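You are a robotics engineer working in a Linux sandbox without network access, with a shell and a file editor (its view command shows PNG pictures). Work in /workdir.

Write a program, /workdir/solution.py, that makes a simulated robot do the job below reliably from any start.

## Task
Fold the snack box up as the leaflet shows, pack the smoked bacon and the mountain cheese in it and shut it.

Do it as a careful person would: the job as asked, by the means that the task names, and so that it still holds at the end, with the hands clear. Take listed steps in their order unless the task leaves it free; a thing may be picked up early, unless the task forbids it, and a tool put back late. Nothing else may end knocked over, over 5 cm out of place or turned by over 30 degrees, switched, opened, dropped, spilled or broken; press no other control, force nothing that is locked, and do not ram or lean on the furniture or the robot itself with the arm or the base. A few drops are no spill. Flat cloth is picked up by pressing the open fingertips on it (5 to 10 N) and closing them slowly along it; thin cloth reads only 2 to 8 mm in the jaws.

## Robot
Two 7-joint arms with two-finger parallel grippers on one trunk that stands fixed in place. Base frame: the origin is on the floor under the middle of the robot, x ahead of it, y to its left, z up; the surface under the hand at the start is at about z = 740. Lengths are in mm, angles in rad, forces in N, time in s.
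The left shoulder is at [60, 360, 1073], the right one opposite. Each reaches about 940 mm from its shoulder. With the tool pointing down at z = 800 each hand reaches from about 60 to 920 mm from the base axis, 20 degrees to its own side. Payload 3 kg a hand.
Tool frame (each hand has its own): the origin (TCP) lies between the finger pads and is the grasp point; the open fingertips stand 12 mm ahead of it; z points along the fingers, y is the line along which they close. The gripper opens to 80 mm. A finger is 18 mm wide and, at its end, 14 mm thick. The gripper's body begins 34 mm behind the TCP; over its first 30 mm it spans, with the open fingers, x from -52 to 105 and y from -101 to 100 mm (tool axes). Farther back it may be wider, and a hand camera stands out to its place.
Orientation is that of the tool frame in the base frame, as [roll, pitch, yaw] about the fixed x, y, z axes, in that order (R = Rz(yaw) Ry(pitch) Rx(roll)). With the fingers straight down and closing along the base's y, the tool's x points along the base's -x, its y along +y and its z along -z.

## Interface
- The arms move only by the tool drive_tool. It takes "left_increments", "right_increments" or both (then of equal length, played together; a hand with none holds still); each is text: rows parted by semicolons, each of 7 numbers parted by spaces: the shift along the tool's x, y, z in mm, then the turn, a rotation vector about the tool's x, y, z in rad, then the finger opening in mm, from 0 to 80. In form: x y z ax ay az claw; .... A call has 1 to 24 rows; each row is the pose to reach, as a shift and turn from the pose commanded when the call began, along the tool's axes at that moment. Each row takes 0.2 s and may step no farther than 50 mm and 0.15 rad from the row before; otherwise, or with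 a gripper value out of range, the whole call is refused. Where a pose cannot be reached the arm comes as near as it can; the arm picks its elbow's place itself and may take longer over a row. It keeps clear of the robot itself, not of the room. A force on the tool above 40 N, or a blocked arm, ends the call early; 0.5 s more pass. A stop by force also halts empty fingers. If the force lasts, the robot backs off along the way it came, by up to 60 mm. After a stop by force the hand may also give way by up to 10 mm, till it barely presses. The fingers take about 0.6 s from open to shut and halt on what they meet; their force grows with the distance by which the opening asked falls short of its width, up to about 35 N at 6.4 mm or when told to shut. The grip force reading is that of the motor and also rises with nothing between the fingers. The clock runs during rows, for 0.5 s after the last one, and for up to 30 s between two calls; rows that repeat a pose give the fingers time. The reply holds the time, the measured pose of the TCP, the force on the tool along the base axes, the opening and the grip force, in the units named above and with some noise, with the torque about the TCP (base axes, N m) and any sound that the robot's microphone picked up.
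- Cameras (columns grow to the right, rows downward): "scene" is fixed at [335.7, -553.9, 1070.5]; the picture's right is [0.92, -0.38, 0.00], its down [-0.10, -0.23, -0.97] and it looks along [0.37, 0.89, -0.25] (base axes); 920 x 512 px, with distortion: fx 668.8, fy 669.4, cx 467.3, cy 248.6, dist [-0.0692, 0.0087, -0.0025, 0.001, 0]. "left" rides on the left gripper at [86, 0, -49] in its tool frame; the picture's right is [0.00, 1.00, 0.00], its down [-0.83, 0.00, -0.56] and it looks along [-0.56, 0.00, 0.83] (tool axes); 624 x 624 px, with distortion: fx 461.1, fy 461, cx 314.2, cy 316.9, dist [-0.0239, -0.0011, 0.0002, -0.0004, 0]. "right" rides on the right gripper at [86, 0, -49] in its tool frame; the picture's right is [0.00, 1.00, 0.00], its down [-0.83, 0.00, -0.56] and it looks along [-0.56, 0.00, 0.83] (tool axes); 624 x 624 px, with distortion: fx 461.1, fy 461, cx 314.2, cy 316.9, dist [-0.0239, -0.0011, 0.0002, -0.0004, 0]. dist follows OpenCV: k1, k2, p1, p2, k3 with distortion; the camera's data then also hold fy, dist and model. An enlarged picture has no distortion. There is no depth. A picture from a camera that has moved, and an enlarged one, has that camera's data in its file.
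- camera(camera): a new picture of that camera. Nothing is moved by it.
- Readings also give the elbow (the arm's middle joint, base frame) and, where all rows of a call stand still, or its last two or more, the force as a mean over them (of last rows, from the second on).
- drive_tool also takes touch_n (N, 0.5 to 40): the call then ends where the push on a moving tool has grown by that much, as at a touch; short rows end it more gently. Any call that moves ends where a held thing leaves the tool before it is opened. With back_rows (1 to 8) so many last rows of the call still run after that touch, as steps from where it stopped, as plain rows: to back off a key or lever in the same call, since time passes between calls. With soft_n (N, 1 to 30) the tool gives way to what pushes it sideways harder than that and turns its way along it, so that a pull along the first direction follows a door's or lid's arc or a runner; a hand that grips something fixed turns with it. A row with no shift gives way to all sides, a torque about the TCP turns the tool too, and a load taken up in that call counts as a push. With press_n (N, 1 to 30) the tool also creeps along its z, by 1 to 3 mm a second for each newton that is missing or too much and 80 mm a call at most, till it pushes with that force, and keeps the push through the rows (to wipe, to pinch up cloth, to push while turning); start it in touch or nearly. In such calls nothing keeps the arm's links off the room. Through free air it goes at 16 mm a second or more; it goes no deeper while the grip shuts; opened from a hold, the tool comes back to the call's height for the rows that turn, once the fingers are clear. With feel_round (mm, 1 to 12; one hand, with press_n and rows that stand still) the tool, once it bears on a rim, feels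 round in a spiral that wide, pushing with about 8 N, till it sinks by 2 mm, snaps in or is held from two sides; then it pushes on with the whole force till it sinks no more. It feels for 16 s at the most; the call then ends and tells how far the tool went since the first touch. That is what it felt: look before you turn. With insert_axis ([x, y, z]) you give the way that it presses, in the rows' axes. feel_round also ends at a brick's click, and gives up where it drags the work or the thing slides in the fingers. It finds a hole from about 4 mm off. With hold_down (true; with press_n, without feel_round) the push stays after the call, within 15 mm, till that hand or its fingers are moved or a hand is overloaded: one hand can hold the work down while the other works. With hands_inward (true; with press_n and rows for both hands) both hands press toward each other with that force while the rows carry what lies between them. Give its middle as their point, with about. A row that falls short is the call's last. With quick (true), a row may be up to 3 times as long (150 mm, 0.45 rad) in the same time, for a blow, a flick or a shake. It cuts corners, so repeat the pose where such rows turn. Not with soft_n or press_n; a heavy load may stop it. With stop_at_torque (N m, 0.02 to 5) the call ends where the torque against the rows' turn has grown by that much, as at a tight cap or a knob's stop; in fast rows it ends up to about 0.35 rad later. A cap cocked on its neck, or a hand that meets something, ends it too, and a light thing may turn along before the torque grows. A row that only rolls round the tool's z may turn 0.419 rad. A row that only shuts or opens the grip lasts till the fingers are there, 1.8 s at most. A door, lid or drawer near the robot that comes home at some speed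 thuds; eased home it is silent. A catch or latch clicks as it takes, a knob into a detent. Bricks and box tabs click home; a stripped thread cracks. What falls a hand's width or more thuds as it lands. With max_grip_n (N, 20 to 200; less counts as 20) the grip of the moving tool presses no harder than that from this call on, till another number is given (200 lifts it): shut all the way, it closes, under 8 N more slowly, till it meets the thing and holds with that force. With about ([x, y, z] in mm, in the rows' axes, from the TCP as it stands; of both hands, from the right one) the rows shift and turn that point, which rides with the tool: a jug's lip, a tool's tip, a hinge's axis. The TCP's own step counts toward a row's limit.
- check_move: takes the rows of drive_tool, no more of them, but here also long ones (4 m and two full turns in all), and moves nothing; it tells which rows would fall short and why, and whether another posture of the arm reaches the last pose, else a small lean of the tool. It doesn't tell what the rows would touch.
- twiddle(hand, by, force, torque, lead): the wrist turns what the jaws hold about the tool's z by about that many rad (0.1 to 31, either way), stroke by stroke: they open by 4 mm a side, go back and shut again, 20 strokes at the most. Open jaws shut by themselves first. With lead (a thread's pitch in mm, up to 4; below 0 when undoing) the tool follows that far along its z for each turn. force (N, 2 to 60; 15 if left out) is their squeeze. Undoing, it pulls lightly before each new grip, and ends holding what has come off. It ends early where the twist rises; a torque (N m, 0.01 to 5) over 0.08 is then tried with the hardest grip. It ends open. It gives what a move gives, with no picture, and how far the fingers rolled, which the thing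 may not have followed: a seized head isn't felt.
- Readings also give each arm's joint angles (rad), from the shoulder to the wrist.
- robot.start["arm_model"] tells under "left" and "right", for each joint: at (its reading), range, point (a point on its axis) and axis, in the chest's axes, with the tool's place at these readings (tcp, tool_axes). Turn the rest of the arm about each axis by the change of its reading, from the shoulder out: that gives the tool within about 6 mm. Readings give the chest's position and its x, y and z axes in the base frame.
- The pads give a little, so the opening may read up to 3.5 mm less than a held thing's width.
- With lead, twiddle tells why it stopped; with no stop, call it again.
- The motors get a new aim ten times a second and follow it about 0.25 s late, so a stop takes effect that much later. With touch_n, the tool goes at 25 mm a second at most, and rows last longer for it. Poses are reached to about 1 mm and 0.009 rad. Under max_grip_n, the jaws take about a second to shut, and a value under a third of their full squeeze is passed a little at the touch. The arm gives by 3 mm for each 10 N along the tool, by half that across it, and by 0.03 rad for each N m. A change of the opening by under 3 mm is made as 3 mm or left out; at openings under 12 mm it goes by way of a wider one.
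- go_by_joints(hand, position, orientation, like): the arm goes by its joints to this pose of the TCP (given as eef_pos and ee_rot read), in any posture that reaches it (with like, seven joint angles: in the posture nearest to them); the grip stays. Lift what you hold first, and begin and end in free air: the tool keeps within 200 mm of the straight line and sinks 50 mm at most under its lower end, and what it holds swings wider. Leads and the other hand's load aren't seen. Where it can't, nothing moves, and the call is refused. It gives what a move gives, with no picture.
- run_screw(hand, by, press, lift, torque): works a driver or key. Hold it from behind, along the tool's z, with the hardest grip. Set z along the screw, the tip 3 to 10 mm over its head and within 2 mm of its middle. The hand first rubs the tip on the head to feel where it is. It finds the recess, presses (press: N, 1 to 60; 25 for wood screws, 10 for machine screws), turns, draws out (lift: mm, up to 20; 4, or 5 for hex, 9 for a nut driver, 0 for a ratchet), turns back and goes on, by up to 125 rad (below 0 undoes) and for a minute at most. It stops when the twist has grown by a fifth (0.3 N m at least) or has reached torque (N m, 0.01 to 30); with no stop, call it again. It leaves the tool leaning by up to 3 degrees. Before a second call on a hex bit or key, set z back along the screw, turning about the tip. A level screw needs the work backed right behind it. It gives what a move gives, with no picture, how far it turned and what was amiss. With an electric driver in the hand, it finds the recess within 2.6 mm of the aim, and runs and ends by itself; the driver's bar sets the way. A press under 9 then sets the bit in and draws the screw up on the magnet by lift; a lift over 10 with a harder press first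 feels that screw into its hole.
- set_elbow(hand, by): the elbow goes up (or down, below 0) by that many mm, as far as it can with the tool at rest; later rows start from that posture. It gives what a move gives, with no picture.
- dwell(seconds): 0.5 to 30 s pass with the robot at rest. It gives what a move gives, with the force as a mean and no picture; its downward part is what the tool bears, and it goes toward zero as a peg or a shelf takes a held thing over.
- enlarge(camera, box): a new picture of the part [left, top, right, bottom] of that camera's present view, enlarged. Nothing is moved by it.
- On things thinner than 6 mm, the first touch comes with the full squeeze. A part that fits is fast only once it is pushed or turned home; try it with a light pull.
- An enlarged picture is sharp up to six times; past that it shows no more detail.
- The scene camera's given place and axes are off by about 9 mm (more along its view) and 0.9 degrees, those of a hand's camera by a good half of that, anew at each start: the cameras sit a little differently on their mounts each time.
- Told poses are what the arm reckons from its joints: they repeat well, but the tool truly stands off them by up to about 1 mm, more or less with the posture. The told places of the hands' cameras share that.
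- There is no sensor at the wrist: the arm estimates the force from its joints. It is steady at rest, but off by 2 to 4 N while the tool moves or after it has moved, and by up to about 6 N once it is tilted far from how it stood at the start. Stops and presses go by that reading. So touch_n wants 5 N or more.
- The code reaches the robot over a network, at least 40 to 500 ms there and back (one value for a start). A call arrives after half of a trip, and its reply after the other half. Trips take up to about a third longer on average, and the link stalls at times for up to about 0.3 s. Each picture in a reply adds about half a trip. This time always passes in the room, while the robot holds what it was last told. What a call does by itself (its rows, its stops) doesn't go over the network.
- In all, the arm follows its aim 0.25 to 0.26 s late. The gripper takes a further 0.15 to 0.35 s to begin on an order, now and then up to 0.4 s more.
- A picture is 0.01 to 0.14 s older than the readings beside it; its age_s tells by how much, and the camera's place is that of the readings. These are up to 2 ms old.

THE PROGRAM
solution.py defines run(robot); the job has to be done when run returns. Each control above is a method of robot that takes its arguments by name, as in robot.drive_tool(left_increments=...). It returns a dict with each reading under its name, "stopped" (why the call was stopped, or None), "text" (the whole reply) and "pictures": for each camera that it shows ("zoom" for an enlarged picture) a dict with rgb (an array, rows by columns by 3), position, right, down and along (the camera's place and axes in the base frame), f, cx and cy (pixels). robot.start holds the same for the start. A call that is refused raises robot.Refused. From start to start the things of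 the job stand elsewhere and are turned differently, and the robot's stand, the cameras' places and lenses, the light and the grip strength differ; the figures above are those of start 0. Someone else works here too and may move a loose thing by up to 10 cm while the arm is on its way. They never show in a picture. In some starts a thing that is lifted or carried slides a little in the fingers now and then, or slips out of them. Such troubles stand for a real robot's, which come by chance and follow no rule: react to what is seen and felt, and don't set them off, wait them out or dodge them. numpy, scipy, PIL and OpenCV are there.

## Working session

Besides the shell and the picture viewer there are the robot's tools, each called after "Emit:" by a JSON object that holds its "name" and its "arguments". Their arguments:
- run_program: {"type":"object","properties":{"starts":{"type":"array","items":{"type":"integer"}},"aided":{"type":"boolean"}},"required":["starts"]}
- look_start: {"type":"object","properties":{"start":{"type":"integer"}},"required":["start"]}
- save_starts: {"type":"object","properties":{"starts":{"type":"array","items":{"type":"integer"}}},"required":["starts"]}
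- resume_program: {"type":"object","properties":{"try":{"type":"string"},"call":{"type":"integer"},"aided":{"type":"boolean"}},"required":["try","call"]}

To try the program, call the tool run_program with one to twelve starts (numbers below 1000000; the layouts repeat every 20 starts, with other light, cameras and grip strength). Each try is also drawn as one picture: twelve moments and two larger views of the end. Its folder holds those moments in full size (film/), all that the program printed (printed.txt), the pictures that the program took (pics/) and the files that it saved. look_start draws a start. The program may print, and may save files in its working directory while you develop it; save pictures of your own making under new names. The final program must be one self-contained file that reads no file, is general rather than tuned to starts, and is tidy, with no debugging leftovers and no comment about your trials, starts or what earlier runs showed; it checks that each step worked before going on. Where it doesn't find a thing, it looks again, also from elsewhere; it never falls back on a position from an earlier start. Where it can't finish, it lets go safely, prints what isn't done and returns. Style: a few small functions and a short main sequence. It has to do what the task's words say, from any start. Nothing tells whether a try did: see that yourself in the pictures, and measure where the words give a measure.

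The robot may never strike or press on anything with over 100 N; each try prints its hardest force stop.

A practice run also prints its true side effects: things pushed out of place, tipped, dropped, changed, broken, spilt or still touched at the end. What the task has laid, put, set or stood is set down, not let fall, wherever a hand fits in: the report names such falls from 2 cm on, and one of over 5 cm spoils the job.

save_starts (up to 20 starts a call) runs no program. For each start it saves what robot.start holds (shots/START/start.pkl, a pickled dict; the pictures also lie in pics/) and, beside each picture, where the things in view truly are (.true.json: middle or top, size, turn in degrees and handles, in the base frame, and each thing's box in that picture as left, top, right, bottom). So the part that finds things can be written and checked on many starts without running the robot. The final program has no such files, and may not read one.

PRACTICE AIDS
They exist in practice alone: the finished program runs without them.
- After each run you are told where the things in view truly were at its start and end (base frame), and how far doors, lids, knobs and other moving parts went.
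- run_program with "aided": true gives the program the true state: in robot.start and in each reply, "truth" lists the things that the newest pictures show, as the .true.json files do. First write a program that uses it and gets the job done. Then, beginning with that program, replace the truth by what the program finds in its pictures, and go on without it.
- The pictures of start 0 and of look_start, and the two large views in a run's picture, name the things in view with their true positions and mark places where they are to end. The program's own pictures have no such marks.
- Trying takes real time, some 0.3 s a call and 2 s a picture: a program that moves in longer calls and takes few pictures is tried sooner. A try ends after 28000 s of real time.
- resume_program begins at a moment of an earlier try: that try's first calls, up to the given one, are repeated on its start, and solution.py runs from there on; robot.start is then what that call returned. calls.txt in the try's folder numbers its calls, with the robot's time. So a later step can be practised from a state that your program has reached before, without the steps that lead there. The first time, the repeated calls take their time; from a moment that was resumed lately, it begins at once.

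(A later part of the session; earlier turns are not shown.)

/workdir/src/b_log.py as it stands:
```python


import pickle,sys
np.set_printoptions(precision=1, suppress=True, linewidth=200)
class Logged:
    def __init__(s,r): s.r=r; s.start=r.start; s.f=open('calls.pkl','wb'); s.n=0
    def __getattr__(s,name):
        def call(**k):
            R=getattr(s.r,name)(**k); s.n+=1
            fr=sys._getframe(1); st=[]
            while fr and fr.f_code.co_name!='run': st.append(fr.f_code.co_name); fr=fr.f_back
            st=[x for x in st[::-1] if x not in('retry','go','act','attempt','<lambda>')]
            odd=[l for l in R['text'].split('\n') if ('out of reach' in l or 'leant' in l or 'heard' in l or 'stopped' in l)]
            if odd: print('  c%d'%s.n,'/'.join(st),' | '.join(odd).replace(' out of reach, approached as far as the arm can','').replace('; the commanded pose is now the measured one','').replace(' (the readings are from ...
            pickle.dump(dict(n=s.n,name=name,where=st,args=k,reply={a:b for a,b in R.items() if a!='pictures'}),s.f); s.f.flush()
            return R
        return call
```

```bash
cd /workdir; ls -la src; wc -l src/*.py; cat src/mk.sh; cat src/a_base.py
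```

```text
total 84
drwxr-xr-x 2 agent agent  4096 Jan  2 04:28 .
drwxr-xr-x 9 agent agent  4096 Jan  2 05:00 ..
-rw-r--r-- 1 agent agent  9323 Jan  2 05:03 a_base.py
-rw-r--r-- 1 agent agent  4533 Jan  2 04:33 b_aided.py
-rw-r--r-- 1 agent agent  2279 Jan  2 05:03 b_job.py
-rw-r--r-- 1 agent agent  1044 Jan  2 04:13 b_log.py
-rw-r--r-- 1 agent agent  2352 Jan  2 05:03 b_model.py
-rw-r--r-- 1 agent agent 19714 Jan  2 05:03 c_steps.py
-rw-r--r-- 1 agent agent   993 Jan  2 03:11 chk.py
-rw-r--r-- 1 agent agent  2502 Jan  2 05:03 fake.py
-rwxr-xr-x 1 agent agent   250 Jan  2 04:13 mk.sh
-rw-r--r-- 1 agent agent  1347 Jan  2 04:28 off.py
-rw-r--r-- 1 agent agent   571 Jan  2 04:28 t_chk.py
-rw-r--r-- 1 agent agent   932 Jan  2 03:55 t_lock.py
  248 src/a_base.py
   65 src/b_aided.py
   54 src/b_job.py
   17 src/b_log.py
   51 src/b_model.py
  457 src/c_steps.py
   19 src/chk.py
   40 src/fake.py
   25 src/off.py
   11 src/t_chk.py
   18 src/t_lock.py
 1005 total
#!/bin/bash
# mk.sh senses-file [tail-file]
cd /workdir/src; cat a_base.py b_model.py b_log.py $1 b_job.py c_steps.py $2 > ../solution.py; python -m pyflakes ../solution.py 2>/dev/null; python -c "import ast;ast.parse(open('../solution.py').read())"
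"""Fold the snack box from its flat blank, pack the bacon and the cheese in it and shut it.

Box frame: origin on the table under the middle of the base, v toward the lid, u across it
(away from the robot once the box is squared up), z up.  Lengths are in mm, angles in degrees.
"""
import re

import cv2
import numpy as np
from scipy.optimize import least_squares
from scipy.spatial.transform import Rotation

TABLE = 740.0
HANDS = ('left', 'right')
SHOULDER = {'left': (60, 360, TABLE), 'right': (60, -360, TABLE)}
UP = np.array([0., 0., 1.])


class Snag(Exception):
    """A move was stopped or did not have its effect; the step may be tried again."""


class GiveUp(Exception):
    """The job cannot be finished."""


# ---------------------------------------------------------------- geometry

def vec(*values):
    return np.array(values, float)


def cos(a):
    return np.cos(np.radians(a))


def sin(a):
    return np.sin(np.radians(a))


def unit(v):
    return np.asarray(v, float) / np.linalg.norm(v)


def turn(axis, angle):
    return Rotation.from_rotvec(unit(axis) * np.radians(angle)).as_matrix()


def pose(p, R=np.eye(3)):
    T = np.eye(4)
    T[:3, :3], T[:3, 3] = R, p
    return T


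def flat_pose(x, y, yaw):
    return pose((x, y, TABLE), turn(UP, yaw))


def yaw_of(T):
    return np.degrees(np.arctan2(T[1, 0], T[0, 0]))


def at(T, points):
    return np.asarray(points, float) @ T[:3, :3].T + T[:3, 3]


def shifted(T, d):
    return pose(T[:3, 3] + d, T[:3, :3])


def twist(T0, T1):
    return Rotation.from_matrix(T0[:3, :3].T @ T1[:3, :3]).as_rotvec()


def between(T0, T1, s):
    R = T0[:3, :3] @ Rotation.from_rotvec(twist(T0, T1) * s).as_matrix()
    return pose(T0[:3, 3] * (1 - s) + T1[:3, 3] * s, R)


inv = np.linalg.inv


def facing(camera, lean=0, toward=0):
    """Fingers down, the camera's side at one bearing, the wrist leaning toward another."""
    x = vec(cos(camera), sin(camera), 0)
    return turn((-sin(toward), cos(toward), 0), lean) @ np.c_[x, np.cross(-UP, x), -UP]


def rolled(lean):
    """Fingers closing along v, the wrist leaning toward the lid (below 0: away from it)."""
    return facing(180, lean, 90)


def fingertips(R, opening=0):
    """The outer corners of the fingertips, from the TCP."""
    half = opening / 2 + 14
    return vec(*[(x, y, 12) for x in (-9, 9) for y in (-half, half)]) @ R.T


def tips_at(p, R, opening=0):
    """The pose with the tips centred over p and their lowest corner at its height."""
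    c = fingertips(R, opening)
    return pose(vec(*p) - (*c[:, :2].mean(0), c[:, 2].min()), R)


def corner_at(p, R, push, opening=0):
    """The pose with the low fingertip corner that leads along the level direction push at p."""
    c = fingertips(R, opening)
    weight = np.exp(c @ (push[0], push[1], -0.6))
    return pose(vec(*p) - weight @ c / weight.sum(), R)


def against(T, points, p, normal, depth):
    """T moved along a face's normal until points (from the TCP) reach depth past p."""
    return shifted(T, -normal * (depth + ((T[:3, 3] + points - p) @ normal).min()))


# ---------------------------------------------------------------- arms

class Arms:
    """Drives the hands along ways of poses, given in a frame that follows the box."""

    def __init__(self, robot):
        self.robot, self.reply, self.frame, self.heard = robot, robot.start, np.eye(4), ''
        self.aim = {h: self.measured(h) for h in HANDS}
        self.opening = {h: float(np.clip(self.width(h), 0, 80)) for h in HANDS}

    def measured(self, hand):
        R = Rotation.from_euler('xyz', self.reply[hand + '_ee_rot']).as_matrix()
        return pose(self.reply[hand + '_eef_pos'], R)

    def width(self, hand):
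        return self.reply[hand + '_grip_width']

    def force(self, hand):
        return self.frame[:3, :3].T @ self.reply[hand + '_contact_force']

    def now(self, hand):
        return inv(self.frame) @ self.aim[hand]

    def tip_height(self, hand):
        T = self.measured(hand)
        return T[2, 3] + fingertips(T[:3, :3], self.width(hand))[:, 2].min() - TABLE

    def rows(self, hand, way, step):
        """A way holds poses, (pose, opening) pairs and None for a pause."""
        T, w, rows = self.aim[hand], self.opening[hand], []
        for item in way:
            T1, w1 = item if isinstance(item, tuple) else (item, w)
            T1 = T if T1 is None else self.frame @ T1
            n = max(np.linalg.norm(T1[:3, 3] - T[:3, 3]) / step, np.linalg.norm(twist(T, T1)) / 0.14)
            n = max(1, int(np.ceil(n - 1e-6)))
            rows += [(between(T, T1, k / n), w + (w1 - w) * k / n) for k in range(1, n + 1)]
            T, w = T1, w1
        return rows

    def text(self, hand, rows):
        steps = [(inv(self.aim[hand]) @ T, w) for T, w in rows]
        return '; '.join(' '.join('%.4f' % v for v in (*D[:3, 3], *twist(np.eye(4), D), w))
                         for D, w in steps)

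    def go(self, step=40, **args):
        rows = {h: self.rows(h, args.pop(h), step) for h in HANDS if h in args}
        n = max(map(len, rows.values()))
        for k in range(0, n, 24):
            part = {h: (r + r[-1:] * n)[k:min(n, k + 24)] for h, r in rows.items()}
            self.reply = self.robot.drive_tool(
                **{h + '_increments': self.text(h, r) for h, r in part.items()}, **args)
            self.heard += self.reply['text'].partition('heard:')[2].partition('\n')[0]
            for h, r in part.items():
                self.aim[h], self.opening[h] = r[-1]
            self.check_reply()

    def check_reply(self):
        """A stop, or a row that fell well short, is a snag."""
        text = self.reply['text']
        for hand in HANDS:
            if self.reply['stopped'] or hand + ' hand out of reach' in text:
                self.aim[hand] = self.measured(hand)
        if self.reply['stopped']:
            raise Snag(self.reply['stopped'])
        if any(float(mm) > 12 or float(rad) > 0.15 for mm, rad in re.findall(r'short by (\S+) mm and (\S+) rad', text)):
            raise Snag('a pose is out of reach')

    def attempt(self, **args):
        """A move that may end early without harm."""
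        try:
            self.go(**args)
        except Snag:
            pass

    def wait(self, seconds):
        self.reply = self.robot.dwell(seconds=seconds)

    def level(self, T, opening, height):
        """T raised, if need be, until the fingertips are at that height."""
        lowest = T[2, 3] + fingertips(T[:3, :3], opening)[:, 2].min()
        return shifted(T, UP * max(0, height - lowest))

    def rise(self, hand, height=80):
        return [self.level(self.now(hand), self.opening[hand], height), None]

    def hover(self, hand, T, opening, height=80):
        """The way up, across and to a halt above T."""
        return self.rise(hand, min(height, 80)) + [(self.level(T, opening, height), opening), None, None]

    def hop(self, hand, T, opening, height=80):
        """The way over everything to T, slowing down as it lands."""
        drop = self.level(T, opening, height)[2, 3] - T[2, 3]
        landing = [shifted(T, UP * z) for z in (70, 50, 32, 18, 8, 3, 0) if z < drop]
        return self.hover(hand, T, opening, height) + landing

    def hold(self, hand, T, opening):
        """Pin the card under T with the fingertips, with about 17 N."""
        # A pressing arm gives outward, so it is drawn toward its shoulder as much.
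        down = unit(at(inv(self.frame), SHOULDER[hand]) - (*T[:2, 3], 0)) * 0.35 - UP
        self.go(**{hand: self.hop(hand, shifted(T, UP * 8), opening)})
        free = self.force(hand)[2]
        self.go(**{hand: [shifted(T, UP), shifted(T, down * 5)]}, step=4)
        push = self.force(hand)[2] - free
        if not (0 < self.tip_height(hand) < 7 and push > 4):
            raise Snag('the %s hand did not land on flat card' % hand)
        self.go(**{hand: [shifted(T, down * np.clip(5 * 17 / push, 4, 8.5))]})

    def catch_edge(self, hand, place, inward, push=16):
        """Press a fingertip that skims the table against the card's edge, hard enough to lift it
        by friction.  place(squeeze, z) gives the poses; returns the two values that do it."""
        self.go(**{hand: self.hop(hand, place(-6, 10), 0)})
        self.go(**{hand: [place(-6, 5), None]}, step=5)
        sag, free = self.tip_height(hand) - 5, self.force(hand)
        self.go(**{hand: [place(-6, -2), None]}, step=4)
        floor = self.tip_height(hand)
        if floor > 2.2:
            raise Snag('the %s finger did not land on the table' % hand)
        z = floor + 0.3 - sag
        self.go(**{hand: [place(-6, z), None, place(7, z)]}, step=3)
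        squeeze = np.clip(7 * push / max((free - self.force(hand)) @ inward, 1), 6, 14)
        z -= np.clip((self.tip_height(hand) - floor - 0.3) * squeeze / 7, -1, 4)
        self.go(**{hand: [place(squeeze, z)]}, step=3)
        return squeeze, z

    def elbow_up(self, hand):
        """Swing the elbow back above the arm, where it is out of the other arm's way."""
        reach = self.aim[hand][:3, 3] - SHOULDER[hand]
        aside = unit(np.cross(UP, reach)) @ (self.reply[hand + '_elbow'] - vec(*SHOULDER[hand]))
        if abs(aside) > 70:
            self.reply = self.robot.set_elbow(hand=hand, by=300)
            self.aim[hand] = self.measured(hand)
```

```bash
cd /workdir; cat src/b_model.py src/b_aided.py src/b_job.py
```

```text
# ---------------------------------------------------------------- the box

def mirrored(points):
    return [(-u, v) for u, v in points]


def whole(points):
    return points + mirrored(points)[::-1]


SIDE = [(91.5, -94), (139, -94), (139, 94), (91.5, 94)]
FRONT_EAR = [(94, -93.1), (94, -153), (127, -153), (137, -134), (137, -93.1)]
BACK_EAR = [(137, 93.1), (137, 129), (126, 149), (93.5, 149), (93.5, 93.1)]
WING = [(87, 151.5), (93, 153), (102, 158), (110, 167), (118, 180), (126, 195), (126, 305.5), (87, 321)]
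INNER = [(88, -151.5), (85, -198), (68, -198), (66, -201), (33, -201), (31, -198)]

# name: parent, a point of the hinge, the way the panel leads from it, outline (all on the flat blank)
PANELS = {
    'base': (None, (0, 0), (0, 1), whole([(91.5, -96.5), (91.5, 96.5)])),
    'far side': ('base', (91.5, 0), (1, 0), SIDE),
    'near side': ('base', (-91.5, 0), (-1, 0), mirrored(SIDE)),
    'far front ear': ('far side', (0, -93.1), (0, -1), FRONT_EAR),
    'near front ear': ('near side', (0, -93.1), (0, -1), mirrored(FRONT_EAR)),
    'far back ear': ('far side', (0, 93.1), (0, 1), BACK_EAR),
    'near back ear': ('near side', (0, 93.1), (0, 1), mirrored(BACK_EAR)),
    'front wall': ('base', (0, -96.5), (0, -1), whole([(92, -96.5), (92, -144.6)])),
    'wall top': ('front wall', (0, -144.6), (0, -1), whole([(90, -144.6), (90, -151.5)])),
    'inner wall': ('wall top', (0, -151.5), (0, -1), whole(INNER)),
    'back wall': ('base', (0, 96.5), (0, 1), whole([(91, 96.5), (91, 144.5)])),
    'lid': ('back wall', (0, 144.5), (0, 1), whole([(87, 144.5), (87, 327.5)])),
    'far wing': ('lid', (87, 0), (1, 0), WING),
    'near wing': ('lid', (-87, 0), (-1, 0), mirrored(WING)),
    'flap': ('lid', (0, 327.5), (0, 1), whole([(81, 327.5), (70, 367.5)])),
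}
BLANK = vec((-139, -201, 0), (139, -201, 0), (139, 367, 0), (-139, 367, 0))
LENS, SIGHT = vec(86, 0, -49), vec(-0.56, 0, 0.83)


def panel_poses(angle):
    """Where each panel has gone from its place on the flat blank."""
    poses = {}
    for name, (parent, point, lead, _) in PANELS.items():
        R, pivot = turn((lead[1], -lead[0], 0), angle[name]), vec(*point, 1.5)
        poses[name] = poses.get(parent, np.eye(4)) @ pose(pivot - R @ pivot, R)
    return poses


def outline(name, z=1.5):
    return np.c_[PANELS[name][3], np.full(len(PANELS[name][3]), z)]


EDGES = [490,335,425,475,350,435,470,395,305,465,400,405,325,455,355,420,420,505,405,310]
BOARDS = [(666,-73),(541,-163),(602,-180),(639,-105),(577,-71),(648,-279),(656,-228),(695,-263),(499,-52),(719,-271),(629,-110),(611,-267),(507,-264),(669,-213),(571,-174),(624,-206),(598,-217),(783,-177),(664,-129),(627,-101)]
LAYOUT=6
def short(n):
    return n.replace('snack box ','').replace('left','near').replace('right','far').replace('lid wing','wing').replace('lid flap','flap').replace('smoked ','').replace('mountain ','').replace('picnic ','')
def true_frame(T):
    b=T['snack box']; yaw=b['yaw']; P=[b['centre'][:2]]; Q=[(0,0)]
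    for n,q in (('near side',(-91.5,0)),('far side',(91.5,0)),('front wall',(0,-96.5)),('back wall',(0,96.5))):
        if n in T: P.append(T[n]['pivot'][:2]); Q.append(q)
    if 'back wall' in T and abs(T['back wall']['now'])<3 and 'lid' in T:
        P.append(T['lid']['pivot'][:2]); Q.append((0,144.5))
        if abs(T['lid']['now'])<3:
            P.append(T['lid']['centre'][:2]); Q.append((0,236.3))
            if 'flap' in T: P.append(T['flap']['pivot'][:2]); Q.append((0,327.5))
    P=np.array(P,float);Q=np.array(Q,float)
    if len(P)>=3:
        p=P-P.mean(0);q=Q-Q.mean(0); y=np.degrees(np.arctan2((q[:,0]*p[:,1]-q[:,1]*p[:,0]).sum(),(p*q).sum()))
        yaw=np.clip(y,yaw-.5,yaw+.5)
    return flat_pose(*(P-Q@turn(UP,yaw)[:2,:2].T).mean(0),yaw)
class Senses:
    def __init__(s,robot):
        robot=Logged(robot); s.robot=robot; s.arms=Arms(robot); s.angle={n:0. for n in PANELS}; s.pinned=None; s.T={}; s.n=0; s.log=open('looks.pkl','wb'); s.take(robot.start); s.shown={}
        if robot.start.get('t',0)>5:
            s.T.update(s.truth(robot.camera(camera='scene'))); s.take(robot.start); s.place()
    def truth(s,r): return {short(t['name']):t for t in r.get('truth',[])}
    def take(s,r):
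        T=s.truth(r); s.T.update(T)
        if 'snack box' in T: s.arms.frame=true_frame(T)
        s.angle.update({n:t['now'] for n,t in T.items() if n in PANELS and 'now' in t})
        return T
    def place(s):
        s.angle.update({n:t['now'] for n,t in s.T.items() if n in PANELS and 'now' in t})
        b=s.T.get('board',dict(centre=BOARDS[LAYOUT],yaw=90)); k=np.argmin([np.hypot(x-b['centre'][0],y-b['centre'][1]) for x,y in BOARDS]); s.edge=EDGES[k]
        s.board_side=at(flat_pose(*b['centre'][:2],b['yaw']),[(x,y,0) for x in (-75,75) for y in (-95,95)])[:,1].max()
    def look(s,hand,*names,tag='look'):
        prior=(s.arms.frame.copy(),dict(s.angle))
        r=s.robot.camera(camera=hand); T=s.take(r); p=dict(r['pictures'][hand]); p['rgb']=cv2.imencode('.png',p['rgb'])[1]
        pickle.dump(dict(hand=hand,names=names,tag=tag,pic=p,prior=prior,truth=T,frame=s.arms.frame,angle=dict(s.angle),tool={h:s.arms.measured(h) for h in HANDS},width={h:s.arms.width(h) for h in HANDS},t=s.arms.reply['t']),s.log); s.log.flush()
        new={n:round(a) for n,a in s.angle.items() if abs(a-s.shown.get(n,0))>2.5}; s.shown.update(new); F=s.arms.frame
        d=inv(prior[0])@F
        if new or np.abs(d[:2,3]).max()>3 or abs(yaw_of(d))>1.5: print('%3.0f c%d #%d'%(s.arms.reply['t'],s.robot.n,s.n),'moved',np.r_[d[:2,3],yaw_of(d)],' '.join('%s=%d'%(''.join(w[0] for w in n.split()),a) for n,a in new.items()))
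        s.n+=1
    def note(s,tag):
        T=s.truth(s.arms.reply); print('   ',tag,[T[n]['now'] for n in ('front wall','wall top','inner wall') if n in T],s.arms.force('right'),s.arms.width('right'))
    def survey(s):
        arms=s.arms; F=arms.frame; arms.frame=flat_pose(0,0,0)
        arms.go(left=[pose((400,250,340),facing(180,15,0)),None],right=[pose((400,-170,340),facing(180,15,0)),None])
        arms.frame=F
        for h in HANDS: s.look(h,tag='survey')
        s.place()
    def calibrate(s):
        views={'left':((facing(180),(10,60),380),(facing(260,15,90),(0,40),260),(facing(100),(0,40),280)),
               'right':((facing(180,15,270),(10,-30),380),(facing(250,15,270),(0,-30),280),(facing(125,20,270),(0,-40),260))}
        for hand in HANDS:
            for v in views[hand]:
                s.view(hand,*v); s.look(hand,tag='cal')
            s.park(hand)
    def find_food(s,name):
        arms=s.arms; b=at(inv(arms.frame),s.T['board']['centre'])
        s.view('right',rolled(0),b[:2],280); s.look('right',tag='food')
        t=s.T[name]; return inv(arms.frame)@pose((*t['centre'][:2],t['centre'][2]+9.5),turn(UP,t['yaw']))
    def in_box(s,name):
        p=at(inv(s.arms.frame),s.T[name]['centre']); return np.abs(p[:2]).max()<60


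# ---------------------------------------------------------------- the state of the job

class Job(Senses):
    """The arms, what is known of the box, and which hand pins it."""

    def expect(self, name, bent_to):
        self.angle[name] = np.interp(bent_to, (0, 64, 120, 156), (0, 30, 62, 86))

    def is_at(self, goal):
        off = inv(goal) @ self.arms.frame
        return np.abs(off[:2, 3]).max() < 10 and abs(yaw_of(off)) < 3.5

    def headroom(self):
        """A height at which the fingertips pass over all of the box."""
        return max(100, 35 + max(at(T, outline(name))[:, 2].max() for name, T in panel_poses(self.angle).items()))

    def view(self, hand, R, target, distance):
        """Aim a hand's camera at a point of the table."""
        T = pose(vec(*target, 0) - R @ (LENS + distance * SIGHT), R)
        self.arms.attempt(**{hand: self.arms.hover(hand, T, 80)})

    def release(self):
        self.arms.attempt(**{h: self.arms.rise(h, 100) for h in HANDS}, step=20)
        self.pinned = None

    def park(self, hand):
        arms, rest = self.arms, LEFT_REST if hand == 'left' else RIGHT_REST
        height = self.headroom()
        arms.attempt(**{hand: arms.rise(hand, height) + arms.hover(hand, rest, arms.opening[hand], height)[2:]})
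        arms.elbow_up(hand)

    def pin(self, hand, T, opening):
        """Hold the box down with one hand, unless it does so already."""
        if self.pinned is not None and np.abs(self.pinned - self.arms.frame @ T).max() < 12:
            return
        self.release()
        self.park('left' if hand == 'right' else 'right')
        self.arms.elbow_up(hand)
        self.arms.hold(hand, T, opening)
        self.pinned = self.arms.frame @ T

    def stand_back(self):
        """Let go of whatever is pinched, lift both hands off and look at the box afresh."""
        arms = self.arms
        for hand in HANDS:
            if arms.opening[hand] == 0 and arms.width(hand) > 1.5:
                arms.go(**{hand: [(None, min(80, arms.width(hand) + 16)), None, None]})
        self.release()
        for hand in HANDS:
            self.park(hand)
        self.view('left', rolled(0), (0, 50), 240 + self.headroom() * 1.2)
        self.look('left', *[name for name in PANELS if name != 'base'])
```

```bash
cd /workdir; cat src/c_steps.py
```

```text
# ---------------------------------------------------------------- folding

LEFT_BACK = facing(270, 25, 90)
RIGHT_BACK = facing(90, 35, 270)
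LEFT_REST = tips_at((0, 420, 130), rolled(10))
RIGHT_REST = tips_at((0, -260, 130), rolled(0))
BACK_PIN = tips_at((0, 132, 3), facing(180, 6, 0), 80)
FRONT_PIN = tips_at((0, -128, 3), facing(180, 6, 0), 80)


def retry(job, what, act, done, tries=4):
    """Act and look until done() holds; after a snag both hands come up first."""
    for _ in range(tries):
        try:
            act()
            if done():
                return
            print('%s: not yet' % what)
        except Snag as snag:
            print('%s: %s' % (what, snag))
            job.stand_back()
    raise GiveUp(what)


def roomy(job, x, least):
    """x, or if that leaves the arms no room at the near side, a place well in from the table's edge."""
    return x if x > least else np.clip(495, job.edge + 160, job.edge + 200)


def square_up(job, x):
    """Drag the blank with both hands to x, square to the table and clear of the board."""
    arms = job.arms
    goal = flat_pose(x, job.board_side + 258, 0)
    too_far = np.clip(np.linalg.norm(at(arms.frame, (0, -135, 0)) - SHOULDER['right']) - 780, 0, 72)
    grips = {'left': ((0, 190, 3), facing(180, 15, 70)), 'right': ((-too_far, -135, 3), facing(180, 20, 280))}

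    def on_card(hand, z, frame):
        spot, R = grips[hand]
        return inv(arms.frame) @ tips_at(at(frame, spot) + UP * z, R)

    def act():
        job.release()
        arms.go(**{h: arms.hover(h, on_card(h, 0, arms.frame), 0, 150) for h in HANDS})
        job.look('left')
        arms.go(**{h: arms.hop(h, on_card(h, 8, arms.frame), 0) for h in HANDS})
        arms.go(**{h: [on_card(h, -7, arms.frame)] for h in HANDS}, step=4)
        n = int(np.linalg.norm(at(goal, BLANK) - at(arms.frame, BLANK), axis=1).max() / 8) + 1
        frames = [between(arms.frame, goal, 1.06 * k / n) for k in range(1, n + 1)]
        arms.go(**{h: [on_card(h, -7, frame) for frame in frames] for h in HANDS})
        arms.frame = goal
        arms.go(**{h: arms.rise(h, 25)[:1] for h in HANDS}, step=8)
        arms.go(left=arms.hover('left', tips_at((0, 120, 0), rolled(0)), 80, 190),
                right=arms.hover('right', RIGHT_REST, 0))
        job.look('left')

    if not job.is_at(goal):
        retry(job, 'squaring up the blank', act, lambda: job.is_at(goal))


def lift_panel(job, hand, name, R, hinge, out, depth, top, wait=0, overhang=False):
    """Lift a flat panel by its edge with one fingertip and bend it over to the angle top.

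    R(angle) is the hand's orientation.  On the table the edge is first lifted by friction, which
    leaves a gap under it for a second stroke; where it overhangs, the finger starts below it.
    """
    arms, hinge, out = job.arms, vec(*hinge, 0), vec(*out, 0)

    def place(r, z, a=0):
        return corner_at(hinge + out * r + UP * z, R(a), -out)

    def under(a, lap, floor, squeeze=3):
        if a > 90:
            return place((depth - 10) * cos(a) - 1.5 * sin(a), 1.5 + (depth - 12.5) * sin(a) + 1.5 * cos(a), a)
        lap = np.interp(a, (30, 80), (lap, 11))
        ramp = min(R(a)[:, 2] @ out / R(a)[2, 2], cos(a) / sin(a + 0.1))
        r = depth * cos(a) + 1.5 * sin(a) - np.interp(a, (25, 60), (squeeze, 3)) - lap * ramp
        return place(r, max(depth * sin(a) - lap, floor), a)

    def stroke(end, *how):
        return [under(a, *how) for a in np.arange(4, end, 190 / depth)]

    above = shifted(place(depth + 6, 0), -120 * R(0)[:, 2])
    arms.go(**{hand: arms.hover(hand, above, 0)})
    job.look(hand, name)
    if overhang:
        arms.go(**{hand: arms.hop(hand, place(depth + 7, 10), 0, 70)})
        arms.go(**{hand: [place(depth + 7, -7), under(0, 7, -7, 7)]}, step=4)
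        arms.go(**{hand: stroke(91, 7, -7, 7)})
    else:
        squeeze, z = arms.catch_edge(hand, lambda squeeze, z: place(depth - squeeze, z), -out)
        arms.go(**{hand: stroke(29, max(0.5, -z), z, squeeze)})
        arms.go(**{hand: [place(depth + 4, 15), place(depth + 4, 2), place(depth - squeeze + 1, z + 1.5)]}, step=5)
        arms.go(**{hand: stroke(91, 5, z + 1.5, squeeze - 1)})
    arms.go(**{hand: [under(a, 0, 0) for a in (*range(96, top, 6), top, top)]})
    if wait:
        arms.wait(wait)
    arms.go(**{hand: [under(a, 12, 0) for a in range(top, min(top - 75, top // 2 - 8), -10)]})
    job.expect(name, top)
    arms.go(**{hand: arms.rise(hand, 65) + [above, None]}, step=20)
    job.look(hand, name)


def fold_sides(job):
    far_x = job.edge + 112
    near_x = roomy(job, far_x, 480)

    def far():
        square_up(job, far_x)
        job.pin('right', tips_at((-55, -25, 3), RIGHT_BACK, 80), 80)
        lift_panel(job, 'left', 'far side', lambda a: LEFT_BACK, (91.5, 25), (1, 0), 47.5, 154, 6)

    def near():
        square_up(job, near_x)
        job.pin('left', tips_at((-10, 56, 3), facing(180, 10, 0), 80), 80)
        R = facing(85, 32, 238) if near_x == far_x else facing(90, 32, 270)
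        lift_panel(job, 'right', 'near side', lambda a: R, (-91.5, -60), (-1, 0), 47.5, 156, 6, near_x == far_x)

    retry(job, 'the far side', far, lambda: job.angle['far side'] > 76)
    retry(job, 'the near side', near, lambda: job.angle['near side'] > 76)
    return near_x


def turn_ear(job, hand, name, R, su, sv, top=145):
    """Sweep an ear inward about its hinge.  The push starts low and far out, or the side would
    lean in and jam the ear on the card below."""
    arms, tips = job.arms, fingertips(R)

    def behind(a, off=0):
        lean = 32 / np.tan(np.radians(job.angle[PANELS[name][0]])) * np.interp(a, (0, 90), (0.4, 1))
        hinge = vec(su * (91.5 + lean), sv * 93.1, np.interp(a, (40, 90), (13, 27)))
        p = hinge + np.interp(a, (0, 60, 140), (55, 44, 38)) * vec(-su * sin(a), sv * cos(a), 0)
        return against(tips_at(p, R), tips, p, vec(su * cos(a), sv * sin(a), 0), -1.5 - off)

    arms.go(**{hand: arms.hover(hand, behind(0, 28), 0, 120)})
    job.look(hand)
    arms.go(**{hand: arms.hop(hand, behind(0, 28), 0)})
    arms.go(**{hand: [behind(a) for a in (*range(0, top, 10), top, top)]}, step=8)
    arms.wait(4)
    arms.go(**{hand: [behind(a) for a in range(top, top - 80, -15)] + [None]})
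    job.expect(name, top)
    arms.go(**{hand: arms.rise(hand, 120)}, step=20)
    job.look(hand, name)


def fold_ears(job):
    def act(name, su, sv):
        if sv > 0:
            job.pin('right', FRONT_PIN, 80)
            turn_ear(job, 'left', name, rolled(8), su, sv)
        else:
            job.pin('left', BACK_PIN, 80)
            turn_ear(job, 'right', name, rolled(-12), su, sv)

    for name, su, sv in (('near back ear', -1, 1), ('far back ear', 1, 1),
                         ('far front ear', 1, -1), ('near front ear', -1, -1)):
        retry(job, 'the ' + name, lambda: act(name, su, sv), lambda: job.angle[name] > 72)


def curl(wall, top, slope):
    """The inner wall's hinge, and the directions along that wall and out of its outer face."""
    hinge = vec(0, -96.5 - 48.1 * cos(wall) - 6.9 * cos(wall + top), 1.5 + 48.1 * sin(wall) + 6.9 * sin(wall + top))
    return hinge, vec(0, -cos(slope), sin(slope)), vec(0, -sin(slope), -cos(slope))


def behind_front(wall, lap, opening=0, off=0, floor=3):
    """The leading finger behind the inner wall, as the chain curls with the front wall's angle."""
    top = np.interp(wall, (0, 8, 20, 45, 92), (0, 10, 17, 24, 32))
    slope = wall + 1.9 * top
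    hinge, along, normal = curl(wall, top, slope)
    R = rolled(-np.interp(slope, (50, 110), (0, 25)))
    depth = np.interp(wall, (0, 20), (7, 4)) - off
    if slope > 90 or opening:
        p = hinge + (46.5 - lap) * along + (1.5 - depth) * normal
    else:
        p = hinge + 46.5 * along + (0, depth, -lap)
        p[2] = max(floor, p[2])
    return corner_at(p, R, (0, 1), opening)


def astride(slope, slack, r=30):
    """One finger on the inner wall at that slope, the other just outside the front wall."""
    R = rolled(-np.interp(slope, (200, 245), (25, 0)))
    hinge, along, normal = curl(90, np.interp(slope, (150, 200), (62, 90)), slope)
    inner, across = hinge + r * along - 1.5 * normal, R[:, 1]
    opening = (inner[1] + 98 + slack) / across[1]
    return pose(inner - across * opening / 2 - R[:, 2] * 12, R), opening


def raise_front(job):
    """Lift the chain of front wall, wall top and inner wall until it stays curled."""
    arms = job.arms
    start = behind_front(0, 1.5, off=13, floor=0)
    arms.go(right=arms.hover('right', start, 0, 120))
    job.look('right')
    squeeze, z = arms.catch_edge('right', lambda squeeze, z: shifted(start, (0, 6 + squeeze, z)), (0, 1, 0), 11)
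    arms.go(right=[behind_front(a, 2.5 - min(z, 0), off=(7 - squeeze) * (1 - a / 30), floor=z)
                   for a in np.arange(1, 21, 1.5)])
    arms.go(right=[shifted(start, UP * 30), shifted(start, UP * 4)], step=8)
    arms.go(right=[behind_front(a, 12) for a in (*range(4, 31, 2), *range(33, 61, 3), *range(64, 93, 4))], step=8)
    arms.go(right=[behind_front(a, 12) for a in (80, 65, 50, 35)] + [behind_front(30, 12, off=15)], step=15)
    job.expect('front wall', 88)


def roll_front(job):
    """Stand the front wall up and roll the inner wall over between the fingers."""
    arms = job.arms
    arms.go(right=arms.hop('right', behind_front(30, 12, 52, off=15), 52), step=25)
    arms.go(right=[behind_front(a, 12, 52) for a in range(32, 93, 6)], step=8)
    for slope, slack, r in ((165, 5, 30), (180, 3, 30), (195, 2, 30), (210, 1, 30), (225, 1, 30),
                            (240, 1, 40), (250, 1, 40)):
        arms.go(right=[astride(slope, slack, r), None], step=5)


def lock_front(job):
    """Pinch the double wall and press its tabs home with the palm, rocking so that the pads slip."""
    arms = job.arms

    def rocking(z, tilt):
        return [on_front(z, a) for a in (tilt, tilt, -tilt, -tilt, 0, 0)]

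    arms.go(right=[(rocking(23, 0)[0], 0), None, None, None], max_grip_n=20)
    arms.go(right=rocking(23, 6))
    arms.heard, z = '', 14
    for tilt in (4, 4, 4, 4, 6, 9, 12, 15):
        arms.attempt(right=rocking(z, tilt), step=4)
        job.note('push %d' % z)
        if 'click' in arms.heard:
            break
        z = max(2, z - np.clip((31 - arms.force('right')[2]) / 2, 0, 4))
    if 'click' in arms.heard:
        let_go_front(job)
        job.angle.update({'front wall': 90, 'wall top': 84, 'inner wall': 96})
    else:
        arms.attempt(right=rocking(21, 0)[:2], step=6)
        arms.go(right=[(None, 50), None, None] + arms.rise('right', 130), step=10)
        job.angle.update({'front wall': 45, 'wall top': 42, 'inner wall': 64})


def fold_front(job, x):
    def act():
        flat = job.angle['front wall'] < 20
        if flat:
            square_up(job, x)
        job.pin('left', BACK_PIN, 80)
        if flat:
            raise_front(job)
        roll_front(job)
        lock_front(job)
        job.look('right')

    retry(job, 'the front wall', act, lambda: 'click' in job.arms.heard)


def on_front(z, tilt=0):
    """The right hand astride the double wall; below z = 19 its palm bears on the wall's top."""
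    return pose((0, -93.5, z), turn((0, 1, 0), tilt) @ rolled(0))


def pinch_front(job):
    """Take the locked front wall between the right fingers."""
    arms = job.arms
    job.release()
    job.park('left')
    arms.go(right=arms.hover('right', on_front(20), 40, 130))
    arms.elbow_up('right')
    job.look('right')
    arms.go(right=arms.hop('right', on_front(20), 40) + [(None, 0), None, None], max_grip_n=20)
    if not 4 < arms.width('right') < 14:
        raise Snag('the front wall is not between the fingers')


def let_go_front(job):
    """A pinch works the tabs upward, so the palm seats them as the hand leaves."""
    arms = job.arms
    arms.attempt(right=[on_front(16), (None, 30), None, None], step=6)
    arms.attempt(right=[(on_front(11), 30), None], step=3)
    push = max(arms.force('right')[2], 5)
    arms.attempt(right=[on_front(17.5 - np.clip(6.5 * 26 / push, 6.5, 14)), None], step=3)
    arms.go(right=[on_front(24)] + [on_front(142), None], step=12)


def slide_box(job, x):
    """Bring the box to x and close to the board, where the right hand reaches the lid."""
    arms = job.arms
    goal = flat_pose(x, job.board_side + 120, 0)

    def act():
        pinch_front(job)
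        arms.go(right=[inv(arms.frame) @ goal @ arms.now('right')], step=12)
        arms.frame = goal
        let_go_front(job)
        job.look('right')

    if not job.is_at(goal):
        retry(job, 'sliding the box', act, lambda: job.is_at(goal))


def crease_lid(job):
    """The wings are bent until they stay square.  The flap keeps its spring: it holds the lid shut."""
    far_x = job.edge + 102
    near_x = roomy(job, far_x, 520)

    def crease(name, x, least, *how):
        def act():
            slide_box(job, x)
            job.pin('right', tips_at((-5, 203, 3), RIGHT_BACK, 56), 56)
            lift_panel(job, 'left', name, *how)

        retry(job, 'the ' + name, act, lambda: job.angle[name] > least)

    R = facing(270, 30, 118) if near_x == far_x else LEFT_BACK
    crease('far wing', far_x, 81, lambda a: LEFT_BACK, (87, 280), (1, 0), 39, 158, 5)
    crease('near wing', near_x, 81, lambda a: R, (-87, 285), (-1, 0), 39, 156, 5, near_x == far_x)
    crease('flap', near_x, 45, lambda a: rolled(np.interp(a, (30, 90), (0, 22))), (35, 327.5), (0, 1), 40, 124)


# ---------------------------------------------------------------- lid and food

def on_lid(wall, slope, d):
    """The point d along the lid, with the back wall at one angle and the lid at that slope."""
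    return vec(0, 96.5 + 48 * cos(wall) + d * cos(slope), 1.5 + 48 * sin(wall) + d * sin(slope))


def raise_lid(job):
    """Swing back wall and lid up by the flap, so that they stay half open."""
    arms = job.arms

    def by_flap(slope):
        flap = slope + np.interp(slope, (0, 90), (80, 35))
        return pose(on_lid(0.52 * slope, slope, 183) + 24 * vec(0, cos(flap), sin(flap)), rolled(90 - flap))

    def act():
        pinch_front(job)
        start = job.angle['back wall'] + job.angle['lid']
        arms.go(left=arms.hover('left', by_flap(start), 44, 30 + job.headroom()))
        job.look('left')
        arms.go(left=arms.hop('left', shifted(by_flap(start), (0, 4, 0)), 44))
        arms.go(left=[(by_flap(start), 0), None, None], step=8, max_grip_n=20)
        arms.go(left=[by_flap(a) for a in np.arange(start + 2, 93, 4)], step=20)
        arms.wait(4)
        arms.go(left=[by_flap(a) for a in range(88, 37, -6)])
        T = arms.now('left')
        clear = shifted(T, -60 * T[:3, 2])
        arms.go(left=[(None, 40), None, None, clear, shifted(clear, (0, 100, 0))], step=15)
        job.angle.update({'back wall': 18, 'lid': 20})
        let_go_front(job)
        job.look('right', 'back wall', 'lid')

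    retry(job, 'raising the lid', act, lambda: job.angle['back wall'] + job.angle['lid'] > 24)


def pack(job, name, v):
    """Carry a pack of food into the box and set it down across it at v."""
    arms = job.arms

    def act():
        food = job.find_food(name)
        bearing = (yaw_of(food) - 50) % 180 + 50
        grip = tips_at(food[:3, 3] - (0, 0, 15), facing(bearing))
        arms.go(right=arms.hop('right', grip, 72) + [(None, 0), None, None], max_grip_n=20)
        width = arms.width('right')
        if not 42 < width < 60:
            raise Snag('the %s is not between the fingers' % name)
        seat = tips_at((0, v, 8), rolled(0))
        arms.go(right=arms.hop('right', seat, 0, 66), step=25)
        if arms.width('right') < 42:
            raise Snag('the %s slipped out' % name)
        arms.go(right=[(None, width + 10), None, None] + arms.rise('right', 130), step=15)
        job.look('right')

    retry(job, 'packing the ' + name, act, lambda: job.in_box(name))


def push_lid(wall, slope, d, lean, depth=0.5):
    """The leading finger of the open left hand on the lid's outer face."""
    p, R = on_lid(wall, slope, d), rolled(lean)
    finger = vec(*[(0, y, 12) for y in (-54, -40)]) @ R.T
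    return against(corner_at(p, R, (0, -1), 80), finger, p, vec(0, sin(slope), -cos(slope)), depth)


def swing_lid(slope):
    return push_lid(90, slope, np.interp(slope, (134, 160), (64, 90)), np.interp(slope, (134, 160, 180), (40, 25, 15)),
                    np.interp(slope, (134, 160, 170, 180), (0.5, -1, -1, 1)))


def push_flap(slope, out, lap):
    """The right fingers, almost upright, against the edge of the flap as it stands out from plumb."""
    edge = on_lid(90, slope, 183) - 40 * vec(0, sin(out), cos(out))
    return corner_at((0, edge[1] - 1.5 + 0.2 * lap, max(edge[2] - lap, 55)), facing(270, 12, 270), (0, 1), 60)


def stand_back_wall(job, stop):
    """Lift the lid by its edge, then push low on it: the back wall has to stand before the wings
    can pass the ears.  The right hand keeps the box from sliding."""
    arms = job.arms

    def finger(r, a, lean):
        return corner_at((0, 96.5 + r * cos(a), r * sin(a)), rolled(lean), (0, -1), 80)

    entry = finger(205, 18, 30)
    arms.go(right=arms.hop('right', shifted(stop, (0, -14, 0)), 80) + [None, shifted(stop, (0, -6, 0)), stop])
    arms.go(left=[(shifted(entry, (0, 80, 60)), 80), None, shifted(entry, (0, 80, 0)), None, entry], step=20)
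    arms.go(left=[finger(np.interp(a, (40, 75), (205, 195)), a, np.interp(a, (18, 30), (30, 40)))
                  for a in np.arange(21, 81, 3.9)], step=15)
    arms.go(left=[finger(87, 66.7, 40)], step=10)
    arms.go(left=[push_lid(45 + 47 * s, 97 + 37 * s, 48 + 16 * s, 40) for s in np.linspace(0, 1, 13)], step=8)


def tuck_lid(job, stop):
    """Swing the lid down while the right hand folds the flap in behind the front wall."""
    arms = job.arms
    arms.go(left=[swing_lid(a) for a in range(134, 155, 2)], step=15)
    ready = shifted(push_flap(161, 60, 8), (0, -12, 0))
    arms.go(right=[shifted(stop, (0, -50, 0)), shifted(stop, (0, -60, 70)), None, (shifted(ready, (0, -90, 30)), 60), None])
    arms.go(left=[swing_lid(a) for a in (156, 158, 160, 161)], right=[ready, None], step=20)
    arms.go(right=[push_flap(161, a, np.interp(a, (0, 25), (0, 8))) for a in range(60, -7, -5)], step=8)
    slopes = range(162, 172)
    arms.go(left=[swing_lid(a) for a in slopes], right=[push_flap(a, np.interp(a, (168, 171), (-5, 0)), 0) for a in slopes])
    arms.go(right=[shifted(arms.now('right'), (0, -40, 10))], step=8)
    arms.go(left=[swing_lid(a) for a in (172, 174, 176, 178, 180, 180)])
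    arms.go(left=[shifted(arms.now('left'), (0, 20, 150))], right=[shifted(arms.now('right'), (0, -60, 80))], step=10)


def shut(job):
    stop = corner_at((0, -99, 43), facing(90, 58, 270), (0, 1), 80)

    def act():
        stand_back_wall(job, stop)
        tuck_lid(job, stop)
        job.angle.update({'back wall': 89, 'lid': 91, 'flap': 89})
        job.arms.go(left=[tips_at((0, 60, 200), rolled(0))], right=job.arms.hover('right', RIGHT_REST, 80))
        job.arms.wait(3)
        job.look('left', 'back wall', 'lid')

    retry(job, 'shutting the lid', act, lambda: job.angle['back wall'] > 83 and job.angle['lid'] > 86)


def run(robot):
    job = Job(robot)
    try:
        job.survey()
        square_up(job, job.edge + 112)
        job.calibrate()
        x = fold_sides(job)
        fold_ears(job)
        fold_front(job, x)
        crease_lid(job)
        raise_lid(job)
        pack(job, 'bacon', 42)
        pack(job, 'cheese', -32)
        shut(job)
        print('The box is folded, packed and shut.')
    except (GiveUp, Snag) as what:
        job.stand_back()
        print('Not done: %s, and all that follows it.' % what)
```

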